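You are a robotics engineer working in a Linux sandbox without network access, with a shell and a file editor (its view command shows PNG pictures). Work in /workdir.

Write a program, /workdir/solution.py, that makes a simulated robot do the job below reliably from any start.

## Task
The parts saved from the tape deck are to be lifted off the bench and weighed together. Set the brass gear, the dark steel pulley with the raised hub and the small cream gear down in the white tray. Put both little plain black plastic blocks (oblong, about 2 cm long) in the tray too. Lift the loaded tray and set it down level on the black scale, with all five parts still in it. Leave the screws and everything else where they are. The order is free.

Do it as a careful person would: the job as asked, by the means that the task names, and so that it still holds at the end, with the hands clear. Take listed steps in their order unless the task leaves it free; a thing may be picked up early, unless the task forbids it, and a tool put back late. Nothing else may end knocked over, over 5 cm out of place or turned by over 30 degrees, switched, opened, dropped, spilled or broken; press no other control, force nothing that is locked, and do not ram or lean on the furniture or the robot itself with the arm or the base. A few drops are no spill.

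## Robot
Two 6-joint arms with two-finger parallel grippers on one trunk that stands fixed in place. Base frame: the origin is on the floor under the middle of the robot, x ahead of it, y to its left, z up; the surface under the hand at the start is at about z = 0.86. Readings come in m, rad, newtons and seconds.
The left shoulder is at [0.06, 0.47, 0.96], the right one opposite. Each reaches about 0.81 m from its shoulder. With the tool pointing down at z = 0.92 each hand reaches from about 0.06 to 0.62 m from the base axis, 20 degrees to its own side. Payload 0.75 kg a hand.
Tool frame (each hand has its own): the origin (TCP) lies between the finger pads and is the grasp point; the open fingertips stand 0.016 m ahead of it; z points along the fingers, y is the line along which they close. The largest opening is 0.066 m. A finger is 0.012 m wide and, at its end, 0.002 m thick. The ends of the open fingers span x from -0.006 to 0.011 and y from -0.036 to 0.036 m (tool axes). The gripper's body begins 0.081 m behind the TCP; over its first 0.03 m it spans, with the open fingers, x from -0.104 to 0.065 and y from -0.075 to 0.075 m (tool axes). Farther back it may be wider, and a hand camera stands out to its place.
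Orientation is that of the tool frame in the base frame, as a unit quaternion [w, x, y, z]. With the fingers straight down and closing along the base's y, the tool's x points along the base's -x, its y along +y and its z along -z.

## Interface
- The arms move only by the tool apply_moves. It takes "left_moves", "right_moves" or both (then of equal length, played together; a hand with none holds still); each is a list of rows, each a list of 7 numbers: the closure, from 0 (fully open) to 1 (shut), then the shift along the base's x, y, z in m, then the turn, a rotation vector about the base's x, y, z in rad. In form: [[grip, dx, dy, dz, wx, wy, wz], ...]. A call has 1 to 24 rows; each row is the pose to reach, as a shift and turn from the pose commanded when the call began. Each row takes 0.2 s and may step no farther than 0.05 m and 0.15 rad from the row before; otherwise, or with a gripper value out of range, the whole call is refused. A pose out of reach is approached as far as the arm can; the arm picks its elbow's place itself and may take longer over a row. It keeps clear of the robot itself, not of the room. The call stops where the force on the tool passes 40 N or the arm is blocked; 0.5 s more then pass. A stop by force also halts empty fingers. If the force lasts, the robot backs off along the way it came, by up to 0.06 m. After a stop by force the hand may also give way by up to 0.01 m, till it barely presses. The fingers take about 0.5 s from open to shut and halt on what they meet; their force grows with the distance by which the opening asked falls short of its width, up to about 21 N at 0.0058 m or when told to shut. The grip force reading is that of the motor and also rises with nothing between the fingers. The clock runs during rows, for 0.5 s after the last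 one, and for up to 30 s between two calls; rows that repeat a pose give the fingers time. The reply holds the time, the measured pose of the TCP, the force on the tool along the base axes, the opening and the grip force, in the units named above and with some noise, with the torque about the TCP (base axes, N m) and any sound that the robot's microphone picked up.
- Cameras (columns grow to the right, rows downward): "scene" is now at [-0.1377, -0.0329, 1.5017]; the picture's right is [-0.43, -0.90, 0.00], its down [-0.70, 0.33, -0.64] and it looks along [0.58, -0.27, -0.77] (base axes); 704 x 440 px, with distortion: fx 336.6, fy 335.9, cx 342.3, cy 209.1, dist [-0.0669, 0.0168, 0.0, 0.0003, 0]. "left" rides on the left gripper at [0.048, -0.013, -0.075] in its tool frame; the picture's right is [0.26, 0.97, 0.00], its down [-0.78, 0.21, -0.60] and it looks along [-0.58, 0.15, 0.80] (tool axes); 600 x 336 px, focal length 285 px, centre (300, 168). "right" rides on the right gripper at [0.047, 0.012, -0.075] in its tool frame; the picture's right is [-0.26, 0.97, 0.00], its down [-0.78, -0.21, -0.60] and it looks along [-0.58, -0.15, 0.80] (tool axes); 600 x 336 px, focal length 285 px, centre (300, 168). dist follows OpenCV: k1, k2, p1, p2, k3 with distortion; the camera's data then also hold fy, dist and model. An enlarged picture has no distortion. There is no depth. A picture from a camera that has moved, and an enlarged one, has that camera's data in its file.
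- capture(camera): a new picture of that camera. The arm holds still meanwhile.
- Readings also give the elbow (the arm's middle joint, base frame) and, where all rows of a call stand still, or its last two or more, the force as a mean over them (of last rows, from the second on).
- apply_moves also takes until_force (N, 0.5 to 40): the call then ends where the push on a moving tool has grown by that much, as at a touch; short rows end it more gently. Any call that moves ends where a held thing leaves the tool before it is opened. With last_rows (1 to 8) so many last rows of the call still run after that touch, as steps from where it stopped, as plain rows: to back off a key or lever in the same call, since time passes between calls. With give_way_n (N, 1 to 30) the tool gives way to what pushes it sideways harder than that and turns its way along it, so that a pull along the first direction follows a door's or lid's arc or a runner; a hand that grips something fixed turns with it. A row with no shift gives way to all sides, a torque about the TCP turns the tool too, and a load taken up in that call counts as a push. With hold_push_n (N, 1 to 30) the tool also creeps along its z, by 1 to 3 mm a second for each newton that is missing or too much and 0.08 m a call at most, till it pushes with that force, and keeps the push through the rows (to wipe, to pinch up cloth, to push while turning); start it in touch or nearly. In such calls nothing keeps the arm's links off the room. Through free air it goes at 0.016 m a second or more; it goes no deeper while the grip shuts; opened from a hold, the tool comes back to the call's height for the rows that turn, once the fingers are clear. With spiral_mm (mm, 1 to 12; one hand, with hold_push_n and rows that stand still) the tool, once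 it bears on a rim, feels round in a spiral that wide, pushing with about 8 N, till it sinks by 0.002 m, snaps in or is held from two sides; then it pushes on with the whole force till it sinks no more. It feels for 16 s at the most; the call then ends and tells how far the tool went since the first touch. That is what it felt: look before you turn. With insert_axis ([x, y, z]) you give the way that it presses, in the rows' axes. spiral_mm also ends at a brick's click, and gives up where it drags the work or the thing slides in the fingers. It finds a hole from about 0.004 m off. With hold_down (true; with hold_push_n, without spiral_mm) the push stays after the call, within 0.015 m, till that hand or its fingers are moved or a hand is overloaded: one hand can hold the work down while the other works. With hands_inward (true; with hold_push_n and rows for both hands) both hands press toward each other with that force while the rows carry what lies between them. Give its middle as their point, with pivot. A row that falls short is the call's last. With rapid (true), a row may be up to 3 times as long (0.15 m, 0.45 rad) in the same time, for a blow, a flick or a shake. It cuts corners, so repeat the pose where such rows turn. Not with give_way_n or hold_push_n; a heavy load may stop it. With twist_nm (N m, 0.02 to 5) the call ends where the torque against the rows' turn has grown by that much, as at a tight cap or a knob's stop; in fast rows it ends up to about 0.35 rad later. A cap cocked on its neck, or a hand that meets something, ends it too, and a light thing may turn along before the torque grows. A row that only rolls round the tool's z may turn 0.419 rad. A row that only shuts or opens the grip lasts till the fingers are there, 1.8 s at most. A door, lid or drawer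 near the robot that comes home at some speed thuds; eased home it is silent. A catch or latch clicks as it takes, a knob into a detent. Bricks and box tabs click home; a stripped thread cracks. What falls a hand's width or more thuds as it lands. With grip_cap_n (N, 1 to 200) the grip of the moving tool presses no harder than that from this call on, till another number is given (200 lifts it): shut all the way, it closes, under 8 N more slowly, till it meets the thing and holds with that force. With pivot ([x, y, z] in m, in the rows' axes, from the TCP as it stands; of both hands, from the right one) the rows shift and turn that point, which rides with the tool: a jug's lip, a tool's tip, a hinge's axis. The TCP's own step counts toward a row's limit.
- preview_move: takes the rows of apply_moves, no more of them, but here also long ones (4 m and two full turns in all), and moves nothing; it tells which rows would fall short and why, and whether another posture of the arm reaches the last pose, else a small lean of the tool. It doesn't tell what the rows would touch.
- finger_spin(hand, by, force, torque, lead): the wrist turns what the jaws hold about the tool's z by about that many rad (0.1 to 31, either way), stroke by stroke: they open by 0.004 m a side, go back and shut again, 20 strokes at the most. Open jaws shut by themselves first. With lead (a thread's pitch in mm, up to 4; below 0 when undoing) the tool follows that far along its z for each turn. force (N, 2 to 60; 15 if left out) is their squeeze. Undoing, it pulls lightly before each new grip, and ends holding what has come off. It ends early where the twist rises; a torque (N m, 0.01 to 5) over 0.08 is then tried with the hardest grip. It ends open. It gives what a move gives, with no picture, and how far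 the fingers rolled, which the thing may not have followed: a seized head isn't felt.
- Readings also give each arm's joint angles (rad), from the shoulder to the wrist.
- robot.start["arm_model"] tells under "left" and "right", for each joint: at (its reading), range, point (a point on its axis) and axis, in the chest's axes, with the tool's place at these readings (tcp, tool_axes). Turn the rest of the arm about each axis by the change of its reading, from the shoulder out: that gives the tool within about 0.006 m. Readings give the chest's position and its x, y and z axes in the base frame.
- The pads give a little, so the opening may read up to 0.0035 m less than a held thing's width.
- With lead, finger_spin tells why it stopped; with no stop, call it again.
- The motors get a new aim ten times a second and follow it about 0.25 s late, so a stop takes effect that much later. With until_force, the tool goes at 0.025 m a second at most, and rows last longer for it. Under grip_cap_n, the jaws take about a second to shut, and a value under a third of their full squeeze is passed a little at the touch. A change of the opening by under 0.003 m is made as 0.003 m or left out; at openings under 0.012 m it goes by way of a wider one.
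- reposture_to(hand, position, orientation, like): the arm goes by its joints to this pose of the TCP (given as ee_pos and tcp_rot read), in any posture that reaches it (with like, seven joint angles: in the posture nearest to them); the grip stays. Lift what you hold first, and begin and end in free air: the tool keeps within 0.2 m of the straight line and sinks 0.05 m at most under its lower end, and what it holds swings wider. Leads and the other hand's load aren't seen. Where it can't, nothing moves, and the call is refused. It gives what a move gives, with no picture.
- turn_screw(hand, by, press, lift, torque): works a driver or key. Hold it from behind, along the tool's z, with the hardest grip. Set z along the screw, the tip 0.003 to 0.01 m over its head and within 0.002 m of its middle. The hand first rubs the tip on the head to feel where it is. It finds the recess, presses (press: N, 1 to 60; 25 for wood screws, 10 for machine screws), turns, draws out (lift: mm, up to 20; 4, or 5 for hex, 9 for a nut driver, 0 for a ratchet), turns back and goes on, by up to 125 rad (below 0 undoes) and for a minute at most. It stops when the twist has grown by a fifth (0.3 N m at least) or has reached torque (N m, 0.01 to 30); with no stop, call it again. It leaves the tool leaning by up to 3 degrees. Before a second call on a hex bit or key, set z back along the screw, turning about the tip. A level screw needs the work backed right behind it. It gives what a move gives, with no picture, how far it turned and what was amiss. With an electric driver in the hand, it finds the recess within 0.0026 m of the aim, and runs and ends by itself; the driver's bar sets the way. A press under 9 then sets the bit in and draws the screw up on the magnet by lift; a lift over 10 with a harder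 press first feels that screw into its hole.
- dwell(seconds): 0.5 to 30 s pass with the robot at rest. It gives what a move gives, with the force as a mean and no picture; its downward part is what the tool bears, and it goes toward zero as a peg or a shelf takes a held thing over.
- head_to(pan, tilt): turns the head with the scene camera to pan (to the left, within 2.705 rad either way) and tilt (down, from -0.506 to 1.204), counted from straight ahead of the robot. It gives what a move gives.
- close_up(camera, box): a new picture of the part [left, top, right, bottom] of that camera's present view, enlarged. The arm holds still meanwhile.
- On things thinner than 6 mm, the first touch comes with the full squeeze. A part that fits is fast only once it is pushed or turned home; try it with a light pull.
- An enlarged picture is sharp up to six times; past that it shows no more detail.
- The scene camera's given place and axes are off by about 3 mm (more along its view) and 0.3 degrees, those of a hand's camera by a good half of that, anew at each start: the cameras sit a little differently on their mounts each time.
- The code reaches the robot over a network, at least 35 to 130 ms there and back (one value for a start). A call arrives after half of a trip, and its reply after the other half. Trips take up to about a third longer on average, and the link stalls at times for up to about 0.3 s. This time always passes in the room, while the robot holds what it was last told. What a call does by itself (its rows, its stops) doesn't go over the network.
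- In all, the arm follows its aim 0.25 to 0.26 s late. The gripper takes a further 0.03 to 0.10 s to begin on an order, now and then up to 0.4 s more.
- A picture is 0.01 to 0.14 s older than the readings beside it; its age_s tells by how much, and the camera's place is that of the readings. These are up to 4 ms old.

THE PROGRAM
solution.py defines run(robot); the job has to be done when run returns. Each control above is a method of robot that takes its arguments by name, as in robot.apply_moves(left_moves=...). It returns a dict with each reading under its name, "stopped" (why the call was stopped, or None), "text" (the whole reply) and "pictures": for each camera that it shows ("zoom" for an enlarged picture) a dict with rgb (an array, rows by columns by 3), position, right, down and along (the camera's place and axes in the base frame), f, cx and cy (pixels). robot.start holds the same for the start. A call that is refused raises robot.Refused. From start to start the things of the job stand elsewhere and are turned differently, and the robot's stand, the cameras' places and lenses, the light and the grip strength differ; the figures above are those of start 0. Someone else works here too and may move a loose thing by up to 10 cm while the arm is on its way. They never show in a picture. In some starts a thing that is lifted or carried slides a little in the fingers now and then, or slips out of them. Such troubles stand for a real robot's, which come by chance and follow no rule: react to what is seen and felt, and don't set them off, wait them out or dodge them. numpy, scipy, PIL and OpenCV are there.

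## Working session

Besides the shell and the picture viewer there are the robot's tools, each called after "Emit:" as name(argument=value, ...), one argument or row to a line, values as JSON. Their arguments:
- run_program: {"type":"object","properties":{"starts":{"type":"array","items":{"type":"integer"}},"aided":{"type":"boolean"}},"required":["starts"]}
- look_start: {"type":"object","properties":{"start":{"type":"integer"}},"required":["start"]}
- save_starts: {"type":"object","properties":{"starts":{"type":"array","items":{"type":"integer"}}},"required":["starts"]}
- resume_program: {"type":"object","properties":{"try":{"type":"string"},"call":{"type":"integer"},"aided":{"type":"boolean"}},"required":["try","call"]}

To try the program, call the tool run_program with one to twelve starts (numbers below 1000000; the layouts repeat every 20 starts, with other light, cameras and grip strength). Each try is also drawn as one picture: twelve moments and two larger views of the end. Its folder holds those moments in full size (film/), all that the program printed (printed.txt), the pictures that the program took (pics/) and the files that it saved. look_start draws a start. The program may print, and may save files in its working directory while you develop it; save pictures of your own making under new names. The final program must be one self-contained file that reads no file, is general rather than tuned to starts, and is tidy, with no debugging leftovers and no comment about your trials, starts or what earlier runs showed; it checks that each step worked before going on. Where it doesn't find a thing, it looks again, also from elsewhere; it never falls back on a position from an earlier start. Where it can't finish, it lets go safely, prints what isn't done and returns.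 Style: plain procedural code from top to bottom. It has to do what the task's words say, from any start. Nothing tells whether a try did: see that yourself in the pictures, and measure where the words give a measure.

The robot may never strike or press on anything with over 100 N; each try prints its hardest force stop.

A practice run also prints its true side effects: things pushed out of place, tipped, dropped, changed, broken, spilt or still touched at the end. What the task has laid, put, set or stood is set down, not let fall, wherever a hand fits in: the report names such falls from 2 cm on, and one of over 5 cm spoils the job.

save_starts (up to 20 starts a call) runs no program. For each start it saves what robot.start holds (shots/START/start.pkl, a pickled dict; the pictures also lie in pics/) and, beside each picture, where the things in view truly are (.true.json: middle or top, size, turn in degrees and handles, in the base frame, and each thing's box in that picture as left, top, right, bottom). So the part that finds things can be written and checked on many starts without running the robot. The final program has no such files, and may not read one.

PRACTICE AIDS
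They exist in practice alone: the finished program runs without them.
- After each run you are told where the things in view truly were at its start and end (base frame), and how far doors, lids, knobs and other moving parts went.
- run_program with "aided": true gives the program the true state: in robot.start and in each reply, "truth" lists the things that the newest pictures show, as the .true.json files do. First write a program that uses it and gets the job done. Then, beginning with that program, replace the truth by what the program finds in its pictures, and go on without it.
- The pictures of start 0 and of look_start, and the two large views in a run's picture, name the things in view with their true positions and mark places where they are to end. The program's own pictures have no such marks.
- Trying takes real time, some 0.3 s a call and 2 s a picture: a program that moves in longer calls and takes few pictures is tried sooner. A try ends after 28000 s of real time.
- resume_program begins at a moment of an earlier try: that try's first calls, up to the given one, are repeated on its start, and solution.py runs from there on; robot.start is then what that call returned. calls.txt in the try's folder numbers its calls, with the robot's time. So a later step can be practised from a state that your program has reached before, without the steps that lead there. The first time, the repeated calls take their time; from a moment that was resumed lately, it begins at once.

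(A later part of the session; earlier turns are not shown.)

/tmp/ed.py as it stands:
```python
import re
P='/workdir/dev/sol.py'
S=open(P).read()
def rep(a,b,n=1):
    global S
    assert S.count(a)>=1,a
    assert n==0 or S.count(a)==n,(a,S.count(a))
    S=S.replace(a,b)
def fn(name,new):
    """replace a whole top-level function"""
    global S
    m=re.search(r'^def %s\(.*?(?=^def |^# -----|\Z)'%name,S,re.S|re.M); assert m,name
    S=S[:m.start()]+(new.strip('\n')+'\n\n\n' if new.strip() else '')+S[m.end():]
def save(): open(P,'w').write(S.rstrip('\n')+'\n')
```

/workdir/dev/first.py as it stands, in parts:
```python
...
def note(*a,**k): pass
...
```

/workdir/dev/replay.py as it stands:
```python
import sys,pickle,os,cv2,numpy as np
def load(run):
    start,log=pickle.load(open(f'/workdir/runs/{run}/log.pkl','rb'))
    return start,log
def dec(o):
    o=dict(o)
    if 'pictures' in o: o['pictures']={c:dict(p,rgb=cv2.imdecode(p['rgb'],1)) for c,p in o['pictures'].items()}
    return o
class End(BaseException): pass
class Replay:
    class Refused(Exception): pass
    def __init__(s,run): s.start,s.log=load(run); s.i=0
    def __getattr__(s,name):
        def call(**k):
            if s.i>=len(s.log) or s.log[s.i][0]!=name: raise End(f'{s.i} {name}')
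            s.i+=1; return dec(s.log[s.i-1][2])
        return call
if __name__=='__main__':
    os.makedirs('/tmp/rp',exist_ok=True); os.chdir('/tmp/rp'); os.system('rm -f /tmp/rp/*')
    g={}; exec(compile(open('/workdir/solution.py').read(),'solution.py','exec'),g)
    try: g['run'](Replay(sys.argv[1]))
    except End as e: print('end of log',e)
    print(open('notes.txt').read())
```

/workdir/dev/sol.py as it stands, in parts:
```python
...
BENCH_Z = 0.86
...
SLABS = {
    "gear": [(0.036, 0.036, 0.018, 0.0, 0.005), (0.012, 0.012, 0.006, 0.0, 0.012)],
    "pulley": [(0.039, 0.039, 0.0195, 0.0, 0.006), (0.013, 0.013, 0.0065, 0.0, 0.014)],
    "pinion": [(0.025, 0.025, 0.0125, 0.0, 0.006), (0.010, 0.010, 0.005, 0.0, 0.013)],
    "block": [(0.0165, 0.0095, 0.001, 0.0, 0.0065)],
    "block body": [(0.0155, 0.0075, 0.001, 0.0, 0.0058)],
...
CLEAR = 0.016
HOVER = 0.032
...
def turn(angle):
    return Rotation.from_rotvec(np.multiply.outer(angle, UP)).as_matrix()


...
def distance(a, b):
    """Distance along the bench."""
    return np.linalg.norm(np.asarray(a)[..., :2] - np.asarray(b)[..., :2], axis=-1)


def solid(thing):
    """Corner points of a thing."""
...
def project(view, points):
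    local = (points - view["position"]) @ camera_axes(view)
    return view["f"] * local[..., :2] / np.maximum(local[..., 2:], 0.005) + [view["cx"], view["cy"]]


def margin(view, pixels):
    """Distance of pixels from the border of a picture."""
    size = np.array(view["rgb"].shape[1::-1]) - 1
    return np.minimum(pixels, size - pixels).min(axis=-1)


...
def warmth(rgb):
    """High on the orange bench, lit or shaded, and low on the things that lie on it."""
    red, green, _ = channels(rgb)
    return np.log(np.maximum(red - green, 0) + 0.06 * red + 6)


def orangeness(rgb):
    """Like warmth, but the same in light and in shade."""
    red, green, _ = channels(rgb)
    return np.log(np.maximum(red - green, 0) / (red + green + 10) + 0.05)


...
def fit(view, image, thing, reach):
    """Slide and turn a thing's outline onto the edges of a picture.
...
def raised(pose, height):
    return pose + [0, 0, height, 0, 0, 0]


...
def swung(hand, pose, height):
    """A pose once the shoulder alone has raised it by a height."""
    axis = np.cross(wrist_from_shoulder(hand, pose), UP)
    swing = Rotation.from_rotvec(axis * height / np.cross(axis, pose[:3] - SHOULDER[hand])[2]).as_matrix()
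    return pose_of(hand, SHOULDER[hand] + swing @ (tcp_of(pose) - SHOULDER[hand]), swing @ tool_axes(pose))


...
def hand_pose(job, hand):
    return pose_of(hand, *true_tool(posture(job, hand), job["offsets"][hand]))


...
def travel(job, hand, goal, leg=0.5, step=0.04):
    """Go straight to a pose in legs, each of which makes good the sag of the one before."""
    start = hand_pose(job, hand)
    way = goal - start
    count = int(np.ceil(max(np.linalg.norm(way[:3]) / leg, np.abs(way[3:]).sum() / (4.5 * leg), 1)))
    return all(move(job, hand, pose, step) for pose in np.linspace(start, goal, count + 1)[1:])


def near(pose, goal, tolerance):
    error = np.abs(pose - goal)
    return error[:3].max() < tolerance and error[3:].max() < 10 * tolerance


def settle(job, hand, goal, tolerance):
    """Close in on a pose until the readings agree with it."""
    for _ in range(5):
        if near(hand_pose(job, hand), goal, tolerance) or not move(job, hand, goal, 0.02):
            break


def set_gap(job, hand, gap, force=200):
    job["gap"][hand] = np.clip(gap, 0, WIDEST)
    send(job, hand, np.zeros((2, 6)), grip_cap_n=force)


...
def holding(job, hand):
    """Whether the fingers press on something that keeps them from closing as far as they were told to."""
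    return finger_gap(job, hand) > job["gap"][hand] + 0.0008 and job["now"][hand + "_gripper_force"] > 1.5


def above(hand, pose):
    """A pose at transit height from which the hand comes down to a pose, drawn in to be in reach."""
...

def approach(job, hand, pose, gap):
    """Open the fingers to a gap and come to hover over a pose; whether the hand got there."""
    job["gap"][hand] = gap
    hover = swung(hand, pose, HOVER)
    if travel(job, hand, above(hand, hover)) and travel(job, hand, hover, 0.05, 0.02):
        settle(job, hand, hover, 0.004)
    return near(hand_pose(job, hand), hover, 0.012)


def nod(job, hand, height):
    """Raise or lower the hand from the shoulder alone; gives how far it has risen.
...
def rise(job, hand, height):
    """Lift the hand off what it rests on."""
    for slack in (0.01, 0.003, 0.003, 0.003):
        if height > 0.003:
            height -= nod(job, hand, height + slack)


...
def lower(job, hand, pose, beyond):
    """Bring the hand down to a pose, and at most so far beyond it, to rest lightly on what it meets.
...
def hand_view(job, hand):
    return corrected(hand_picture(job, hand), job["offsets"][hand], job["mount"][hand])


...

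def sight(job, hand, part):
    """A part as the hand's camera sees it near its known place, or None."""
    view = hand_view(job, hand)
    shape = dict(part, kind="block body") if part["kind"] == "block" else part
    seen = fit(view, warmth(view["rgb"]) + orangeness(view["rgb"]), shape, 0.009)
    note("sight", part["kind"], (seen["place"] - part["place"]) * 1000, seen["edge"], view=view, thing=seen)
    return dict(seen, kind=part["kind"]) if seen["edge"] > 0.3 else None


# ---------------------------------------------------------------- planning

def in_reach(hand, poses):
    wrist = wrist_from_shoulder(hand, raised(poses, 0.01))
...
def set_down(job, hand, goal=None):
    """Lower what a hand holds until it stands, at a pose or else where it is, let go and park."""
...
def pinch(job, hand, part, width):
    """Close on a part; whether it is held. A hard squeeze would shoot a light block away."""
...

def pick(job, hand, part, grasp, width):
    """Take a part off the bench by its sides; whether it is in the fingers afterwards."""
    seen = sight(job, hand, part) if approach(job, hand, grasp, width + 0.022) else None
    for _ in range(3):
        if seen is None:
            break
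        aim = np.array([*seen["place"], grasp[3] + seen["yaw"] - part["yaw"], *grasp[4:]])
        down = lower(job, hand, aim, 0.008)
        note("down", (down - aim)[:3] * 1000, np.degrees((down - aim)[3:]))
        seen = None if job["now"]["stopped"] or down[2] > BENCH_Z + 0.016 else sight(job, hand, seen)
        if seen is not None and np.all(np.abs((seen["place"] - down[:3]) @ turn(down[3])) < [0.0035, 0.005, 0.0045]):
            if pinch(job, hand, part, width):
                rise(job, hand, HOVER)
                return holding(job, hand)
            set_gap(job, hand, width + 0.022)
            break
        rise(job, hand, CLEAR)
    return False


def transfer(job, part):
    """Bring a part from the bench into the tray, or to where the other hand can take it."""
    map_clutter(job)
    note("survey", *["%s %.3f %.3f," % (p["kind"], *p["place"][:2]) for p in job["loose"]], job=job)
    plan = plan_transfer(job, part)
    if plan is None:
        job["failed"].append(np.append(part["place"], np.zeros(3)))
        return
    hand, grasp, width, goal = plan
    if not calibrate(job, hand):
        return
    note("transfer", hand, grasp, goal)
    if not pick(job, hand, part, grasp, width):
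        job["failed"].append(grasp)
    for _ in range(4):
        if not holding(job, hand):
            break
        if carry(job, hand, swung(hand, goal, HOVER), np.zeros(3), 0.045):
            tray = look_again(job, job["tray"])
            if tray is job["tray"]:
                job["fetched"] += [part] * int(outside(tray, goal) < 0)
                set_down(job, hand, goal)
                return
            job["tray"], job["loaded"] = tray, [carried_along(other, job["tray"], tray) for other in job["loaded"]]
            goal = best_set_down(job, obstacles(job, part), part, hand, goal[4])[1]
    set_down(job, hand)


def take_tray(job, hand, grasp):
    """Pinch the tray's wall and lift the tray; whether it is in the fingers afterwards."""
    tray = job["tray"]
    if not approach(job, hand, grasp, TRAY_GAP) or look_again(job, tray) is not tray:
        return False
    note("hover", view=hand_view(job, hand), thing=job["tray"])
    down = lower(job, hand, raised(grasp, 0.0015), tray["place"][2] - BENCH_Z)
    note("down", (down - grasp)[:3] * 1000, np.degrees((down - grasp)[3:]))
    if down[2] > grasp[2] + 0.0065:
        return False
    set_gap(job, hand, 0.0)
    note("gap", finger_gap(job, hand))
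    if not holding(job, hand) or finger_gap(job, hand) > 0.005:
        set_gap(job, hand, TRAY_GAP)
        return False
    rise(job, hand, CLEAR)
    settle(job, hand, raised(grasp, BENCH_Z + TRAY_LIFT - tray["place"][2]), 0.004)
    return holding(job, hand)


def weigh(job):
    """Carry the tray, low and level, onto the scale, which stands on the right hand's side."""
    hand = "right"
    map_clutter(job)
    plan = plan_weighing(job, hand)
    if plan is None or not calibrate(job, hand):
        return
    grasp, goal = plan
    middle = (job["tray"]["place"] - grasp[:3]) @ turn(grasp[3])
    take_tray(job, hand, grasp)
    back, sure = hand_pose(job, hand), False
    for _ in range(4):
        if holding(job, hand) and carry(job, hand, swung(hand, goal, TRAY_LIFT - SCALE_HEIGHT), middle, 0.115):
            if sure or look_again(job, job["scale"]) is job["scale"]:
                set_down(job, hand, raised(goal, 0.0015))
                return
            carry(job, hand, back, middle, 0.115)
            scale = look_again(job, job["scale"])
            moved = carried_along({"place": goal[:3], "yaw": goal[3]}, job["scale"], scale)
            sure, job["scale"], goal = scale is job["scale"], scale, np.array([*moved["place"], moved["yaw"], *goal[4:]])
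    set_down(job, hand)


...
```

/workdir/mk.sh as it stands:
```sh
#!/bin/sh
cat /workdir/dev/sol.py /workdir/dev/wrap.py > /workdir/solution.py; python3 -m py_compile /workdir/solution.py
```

View /tmp/t.png

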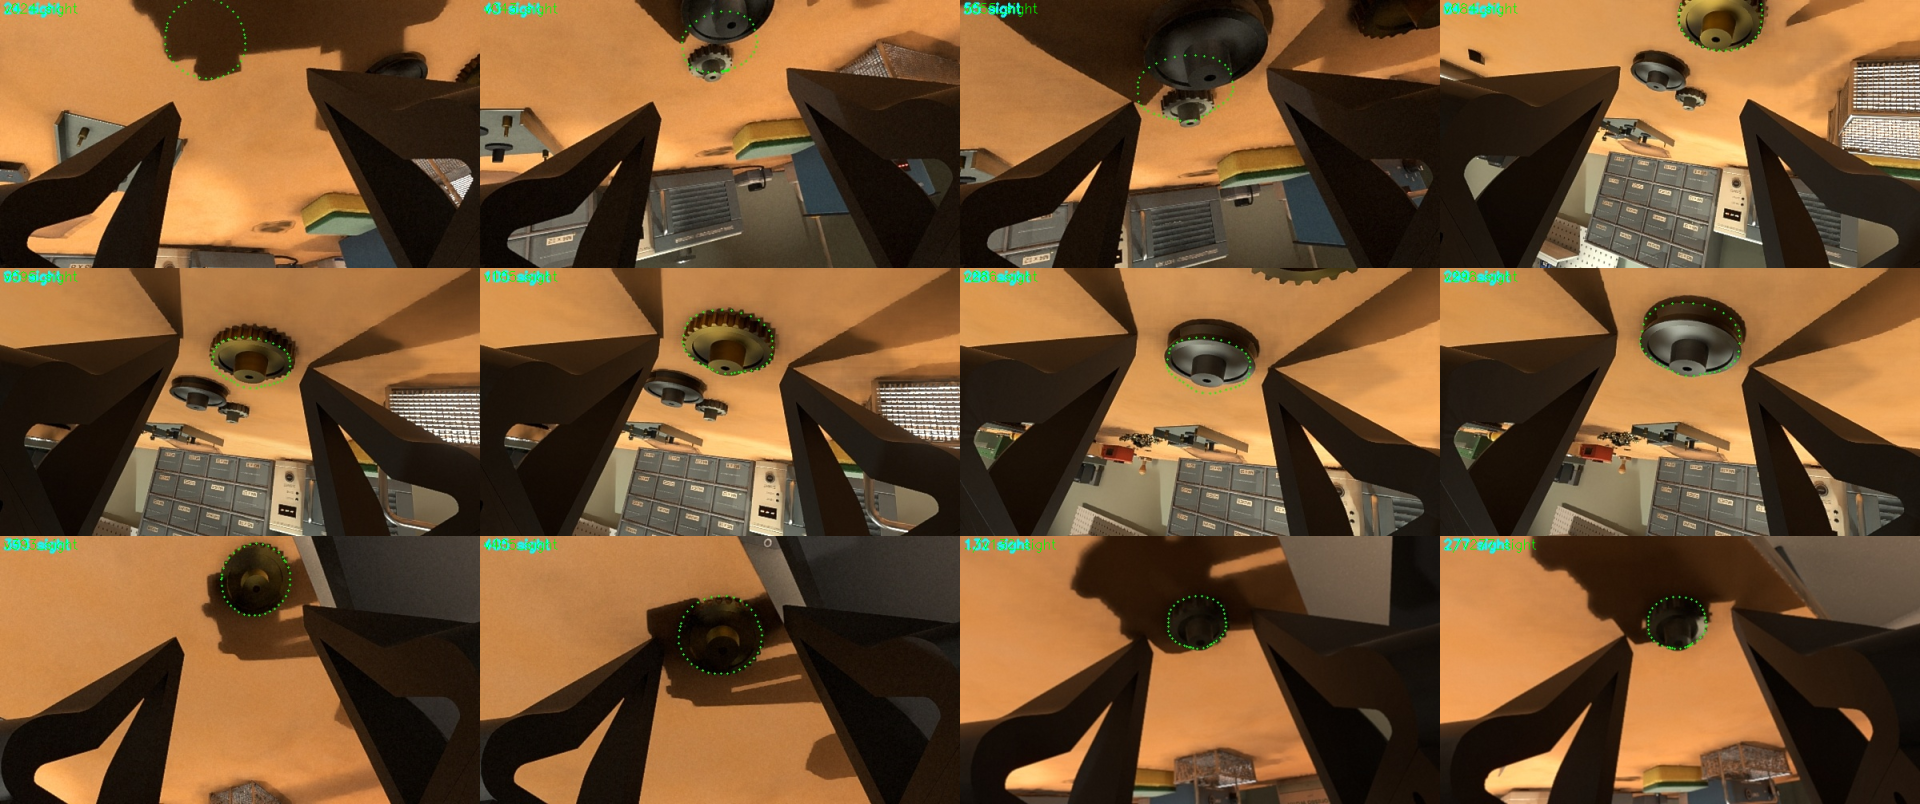

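```bash
cd /workdir; cat dev/sights.py; ls dev/sights | head -30; cat dev/stress.py
```

```text
"""collect (view, part, truth) of all sightings by replaying runs with their own program"""
import sys; sys.path.insert(0,'/workdir/dev')
from replay import *
os.makedirs('/workdir/dev/sights',exist_ok=True)
for r in sys.argv[1:]:
    os.makedirs('/tmp/rp_'+r,exist_ok=True); os.chdir('/tmp/rp_'+r)
    g={}; exec(compile(open(f'/workdir/runs/{r}/solution.py').read(),'solution.py','exec'),g)
    R=Replay(r); out=[]; old=g['sight']; hv=g['hand_view']; last=[None]
    def hand_view(job,hand): last[0]=hv(job,hand); return last[0]
    def sight(job,hand,part):
        s=old(job,hand,part); v=dict(last[0]); v['rgb']=cv2.imencode('.png',v['rgb'])[1]
        out.append((r,R.i,v,dict(part),g['hand_pose'](job,hand),R.log[R.i-1][2].get('truth'))); return s
    g.update(sight=sight,hand_view=hand_view,note=lambda *a,**k:None)
    try: g['_run'](R)
    except End as e: print('end',r,e)
    pickle.dump(out,open(f'/workdir/dev/sights/{r}.pkl','wb')); print(r,len(out))
009_start202.pkl
009_start210.pkl
009_start211.pkl
009_start212.pkl
009_start214.pkl
009_start217.pkl
009_start218.pkl
009_start219.pkl
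015_start211.pkl
015_start212.pkl
015_start218.pkl
015_start219.pkl

# ---- stress test of block picks
def work(job):
    rng=np.random.default_rng(int(abs(job['now']['left_ee_pos'][0])*1e4))
    for hand in SHOULDER: park(job,hand)
    aim_head(job,*HEAD_POSES[0]); survey(job); map_clutter(job)
    def truth(pos):
        T=[t for t in job['now'].get('truth',[]) if t['name']=='catch block']
        return min(T,key=lambda t:distance(t['centre'],pos)) if T else None
    tally={}
    for part in [p for p in job['loose'] if p['kind']=='block']:
        hand=min(SHOULDER,key=lambda h:distance(part['place'],SHOULDER[h])); calibrate(job,hand); maps=obstacles(job,part)
        for k in range(14):
            lengthwise=k%2; ways=[]
            for pitch in PITCHES:
                for pose,width,cost in grasps(part,hand,pitch):
                    if (width>0.012)==lengthwise and abs(wrap(pose[3]-part['yaw'],np.pi/2))<0.1:
                        ways.append((strain(hand,pose[None])[0]+crowding(maps,pose[None],width+0.02)[0]+rng.uniform(0,1.5),pose,width))
            cost,grasp,width=min(ways,key=lambda w:w[0])
            if cost>12: continue
            ok=pick(job,hand,part,grasp,width); p=hand_pose(job,hand); t=truth(p)
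            name='b%d%s'%(round(t['size'][1]*1000) if t else 0,'L' if lengthwise else 'X')
            note('RESULT',name,ok,'pitch %.2f'%grasp[4],'gap %.1f'%(finger_gap(job,hand)*1000),'f',job['now'][hand+'_gripper_force'],t and t['tilt'],t and round(distance(t['centre'],p)*1000))
            tally.setdefault(name,[0,0])[0 if ok else 1]+=1
            if ok:
                spots=grid(np.arange(0.3,0.62,0.01),np.arange(-0.2,0.2,0.01),[BENCH_Z])
                spots=spots[(map_value(maps[0],spots)>0.035)&(outside(job['tray'],spots)>0.03)&(distance(spots,p)<0.05)]
                goals=np.array([[*s,grasp[3]+rng.uniform(-.5,.5),grasp[4],0] for s in list(spots)+[part['place']]*5]); goals=goals[in_reach(hand,goals)]
                goal=goals[rng.integers(len(goals))] if len(goals) else grasp
                if carry(job,hand,swung(hand,goal,HOVER),np.zeros(3),0.045):
                    down=lower(job,hand,goal,0.01); note('set',(down-goal)[:3]*1000)
                    set_gap(job,hand,max(finger_gap(job,hand)+0.011,0.018)); rise(job,hand,HOVER)
                    part.update(place=np.append(down[:2],BENCH_Z),yaw=part['yaw']+down[3]-grasp[3]); continue
                note('LOST')
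            park(job,hand); old=[p for p in job['loose'] if p['kind']=='block' and p is not part]; survey(job)
            new=[p for p in job['loose'] if p['kind']=='block' and distance(p['place'],part['place'])<0.06]
            if not new: break
            part.update(min(new,key=lambda p:distance(p['place'],part['place'])))
        park(job,hand)
    return [str(tally)]
```

```bash
cd /workdir; (python3 dev/sights.py 016_start317 016_start318 016_start319 016_start300 & python3 dev/sights.py 016_start304 016_start305 016_start306 016_start308; wait) 2>&1 | tr '\n' ' '
cat > dev/evs.py <<'EOF'
"""compare sight variants with a dense multi-start search"""
import sys,glob,pickle,numpy as np,cv2
cv2.setNumThreads(1)
from multiprocessing import Pool
g={'note':lambda *a,**k:None}; exec(open('/workdir/dev/sol.py').read(),g); globals().update(g)
D=[s for f in sorted(glob.glob('/workdir/dev/sights/0[01][96]*.pkl')) for s in pickle.load(open(f,'rb'))]
def one(s):
    r,n,v,part,pose,truth=s
    view=dict(v,rgb=cv2.imdecode(v['rgb'],1)); img=warmth(view['rgb'])+orangeness(view['rgb'])
    shape=dict(part,kind='block body') if part['kind']=='block' else part
    a=fit(view,img,shape,0.009)
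    along=turn(pose[3])[:,0]
    b=max([fit(view,img,dict(shape,place=shape['place']+d*along),0.006) for d in (-0.009,0,0.009)],key=lambda t:t['edge'])
    return r,n,part['kind'],pose[4],(pose[2]-0.86)*1000,a['edge'],b['edge'],distance(a['place'],b['place'])*1000,distance(b['place'],part['place'])*1000,margin(view,project(view,solid(b))).min()
with Pool(2) as P: R=P.map(one,D)
for x in R:
    if x[7]>2 or x[5]<0.42 or x[9]<-15: print('%s %d %s pitch %.2f z %.0f  a %.2f b %.2f  a-b %.1f  moved %.1f margin %.0f'%x)
print(len(R))
EOF
python3 dev/evs.py
```

```text
The tray stands on the scale with all five parts in it. 016_start304 11 The tray stands on the scale with all five parts in it. 016_start305 10 The tray stands on the scale with all five parts in it. 016_start306 11 The tray stands on the scale with all five parts in it. 016_start308 21 The tray stands on the scale with all five parts in it. 016_start317 10 The tray stands on the scale with all five parts in it. 016_start318 12 Not done: a pinion is not seen in the tray 016_start319 24 The tray stands on the scale with all five parts in it. 016_start300 11 009_start202 80 gear pitch 0.20 z -0  a 0.38 b 0.38  a-b 0.1  moved 2.4 margin 78
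009_start211 76 gear pitch 0.35 z 31  a 0.47 b 0.21  a-b 18.3  moved 8.1 margin 25
009_start212 23 pulley pitch 0.20 z 33  a 0.12 b 0.12  a-b 0.0  moved 8.1 margin 4
009_start214 23 pulley pitch 0.01 z 33  a 0.06 b 0.06  a-b 0.1  moved 10.2 margin 56
009_start214 92 gear pitch 0.21 z 1  a 0.42 b 0.42  a-b 0.1  moved 1.3 margin 77
009_start218 186 block pitch 0.35 z -1  a 0.76 b 0.83  a-b 3.5  moved 1.7 margin 102
016_start300 166 block pitch 0.54 z 30  a 0.83 b 0.87  a-b 3.2  moved 4.3 margin 22
016_start304 22 pulley pitch 0.09 z 32  a 0.11 b 0.11  a-b 0.2  moved 16.6 margin 41
016_start304 229 block pitch 0.23 z 32  a 0.71 b 0.38  a-b 4.0  moved 8.9 margin 42
016_start308 24 pulley pitch 0.26 z 31  a 0.15 b 0.15  a-b 0.1  moved 12.4 margin -3
016_start308 43 pulley pitch 0.66 z 31  a 0.32 b 0.51  a-b 25.4  moved 18.6 margin -61
016_start308 55 pulley pitch 0.63 z -1  a 0.24 b 0.26  a-b 16.7  moved 12.8 margin 94
016_start308 84 gear pitch 0.71 z 33  a 0.51 b 0.51  a-b 0.1  moved 2.5 margin -27
016_start308 95 gear pitch 0.63 z 1  a 0.38 b 0.64  a-b 8.0  moved 0.9 margin 71
016_start308 118 gear pitch 0.62 z 0  a 0.37 b 0.67  a-b 8.3  moved 1.3 margin 75
016_start308 276 pulley pitch 0.70 z 33  a 0.63 b 0.63  a-b 0.1  moved 2.6 margin -26
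016_start308 286 pulley pitch 0.62 z 1  a 0.46 b 0.72  a-b 10.8  moved 3.3 margin 65
016_start308 405 gear pitch -0.01 z -3  a 0.40 b 0.40  a-b 0.1  moved 1.8 margin 75
016_start317 69 gear pitch 0.60 z 33  a 0.51 b 0.52  a-b 0.2  moved 5.8 margin -24
016_start318 22 pulley pitch 0.07 z 33  a 0.01 b 0.01  a-b 18.1  moved 12.6 margin -22
016_start319 23 pulley pitch 0.56 z 32  a 0.58 b 0.58  a-b 0.5  moved 3.8 margin -22
200
```

```bash
cd /workdir; cat > /tmp/e.py <<'EOF'
exec(open('/tmp/ed.py').read())
fn('sight','''
def sight(job, hand, part):
    """A part as the hand's camera sees it near its known place, or None.

    The camera looks at a slant, so the search starts from several places along the heading."""
    view, ahead = hand_view(job, hand), turn(hand_pose(job, hand)[3])[:, 0]
    image, shape = warmth(view["rgb"]) + orangeness(view["rgb"]), part["kind"].replace("block", "block body")
    seen = max((fit(view, image, dict(part, kind=shape, place=part["place"] + shift * ahead), reach)
                for shift, reach in ((0, 0.009), (0, 0.004), (-0.009, 0.006), (0.009, 0.006))), key=lambda t: t["edge"])
    note("sight", part["kind"], (seen["place"] - part["place"]) * 1000, seen["edge"], view=view, thing=seen)
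    return dict(seen, kind=part["kind"]) if seen["edge"] > 0.3 else None
''')
fn('approach','''
def approach(job, hand, pose, gap):
    """Open the fingers to a gap and come to hover where they point at a pose; whether the hand got there."""
    job["gap"][hand] = gap
    hover = swung(hand, pose, HOVER)
    hover[:3] -= HOVER * np.tan(pose[4]) * turn(pose[3])[:, 0]
    if travel(job, hand, above(hand, hover)) and travel(job, hand, hover, 0.05, 0.02):
        settle(job, hand, hover, 0.004)
    return near(hand_pose(job, hand), hover, 0.012)
''')
fn('pick','''
def pick(job, hand, part, grasp, width):
    """Take a part off the bench by its sides; whether it is in the fingers afterwards.

    Where the fingertips touch down is the bench's height for this hand, unless they sit on something."""
    leeway = [0.0025 + 0.1 * SLABS[part["kind"]][0][1], 0.005]
    seen = sight(job, hand, part) if approach(job, hand, grasp, width + 0.022) else None
    for highest in BENCH_Z + np.array([0.0045, 0.0065, 0.0085]):
        if seen is None:
            break
        aim = np.array([*seen["place"][:2], BENCH_Z, grasp[3] + seen["yaw"] - part["yaw"], *grasp[4:]])
        down = lower(job, hand, aim, 0.008)
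        note("down", (down - aim)[:3] * 1000, np.degrees((down - aim)[3:]))
        if job["now"]["stopped"] or down[2] > BENCH_Z + 0.016:
            break
        seen = sight(job, hand, dict(seen, place=np.append(aim[:2], min(down[2], highest))))
        if seen and down[2] < highest and np.all(np.abs((seen["place"] - down[:3]) @ turn(down[3]))[:2] < leeway):
            if pinch(job, hand, part, width):
                rise(job, hand, HOVER)
                return holding(job, hand)
            set_gap(job, hand, width + 0.022)
            break
        rise(job, hand, CLEAR)
    return False
''')
rep('''    down = lower(job, hand, raised(grasp, 0.0015), tray["place"][2] - BENCH_Z)''','''    down = lower(job, hand, grasp, 0.006 + tray["place"][2] - BENCH_Z)''')
rep("if down[2] > grasp[2] + 0.0065:","if down[2] > grasp[2] + 0.0075:")
rep("set_down(job, hand, raised(goal, 0.0015))","set_down(job, hand, goal)")
save()
EOF
python3 /tmp/e.py; ./mk.sh; for s in 317 318 300 304 305 306; do echo $s $(grep -c "transfer" runs/016_start$s/notes.txt) $(grep -c "\] set" runs/016_start$s/notes.txt) $(grep -A6 "weigh" runs/016_start$s/notes.txt | grep "down\|set\|gap" | cut -c1-60); done; grep -h "\] set" runs/016*/notes.txt | sed 's/[][]/ /g' | awk '{printf "%.1f ", $5}'
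```

```text
317 5 6 [277] down [-0.085 -0.915 0.388] [-0.114 -0.236 -0.252] [278] gap 0.002 [299] set [ 0.291 -1.488 -1.128] [-0.464 0.42 -0.784]
318 6 6 [294] down [-1.604 -1.939 2.162] [-0.199 -0.212 -0.464] [295] gap 0.002 [318] set [-0.77 -1.527 0.962] [-0.491 0.922 -0.646]
300 5 6 [275] down [-0.191 -0.213 2.025] [-0.369 0.504 0.018] [276] gap 0.0019 [295] set [ 1.525 -0.797 0.003] [-0.396 0.405 0.071]
304 6 6 [281] down [0.559 0.056 0.518] [-0.146 0.286 -0.253] [282] gap 0.002 [300] set [ 2.594 -1.042 0.561] [-0.144 0.378 -0.516]
305 5 6 [276] down [1.042 0.843 1.637] [0.423 0.216 0.473] [277] gap 0.0022 [294] set [ 3.36 -1.685 3.085] [0.014 0.888 0.278]
306 5 6 [287] down [ 1.642 -1.931 0.014] [0.02 0.161 0.423] [288] gap 0.0022 [310] set [ 2.116 -1.579 1.191] [0.343 0.158 0.298]
-0.4 -0.1 -1.1 3.4 1.9 0.0 -0.2 1.2 0.8 0.7 0.8 0.6 -0.1 0.5 -0.0 -1.4 1.2 3.1 2.4 1.6 1.6 -0.3 1.1 1.2 1.5 -2.4 0.9 1.2 0.8 -1.2 -0.3 0.6 1.2 1.1 1.1 1.6 -1.1 2.3 3.6 5.6 1.2 1.2 1.0 -1.1 -0.2 3.3 2.1 -1.3 
```

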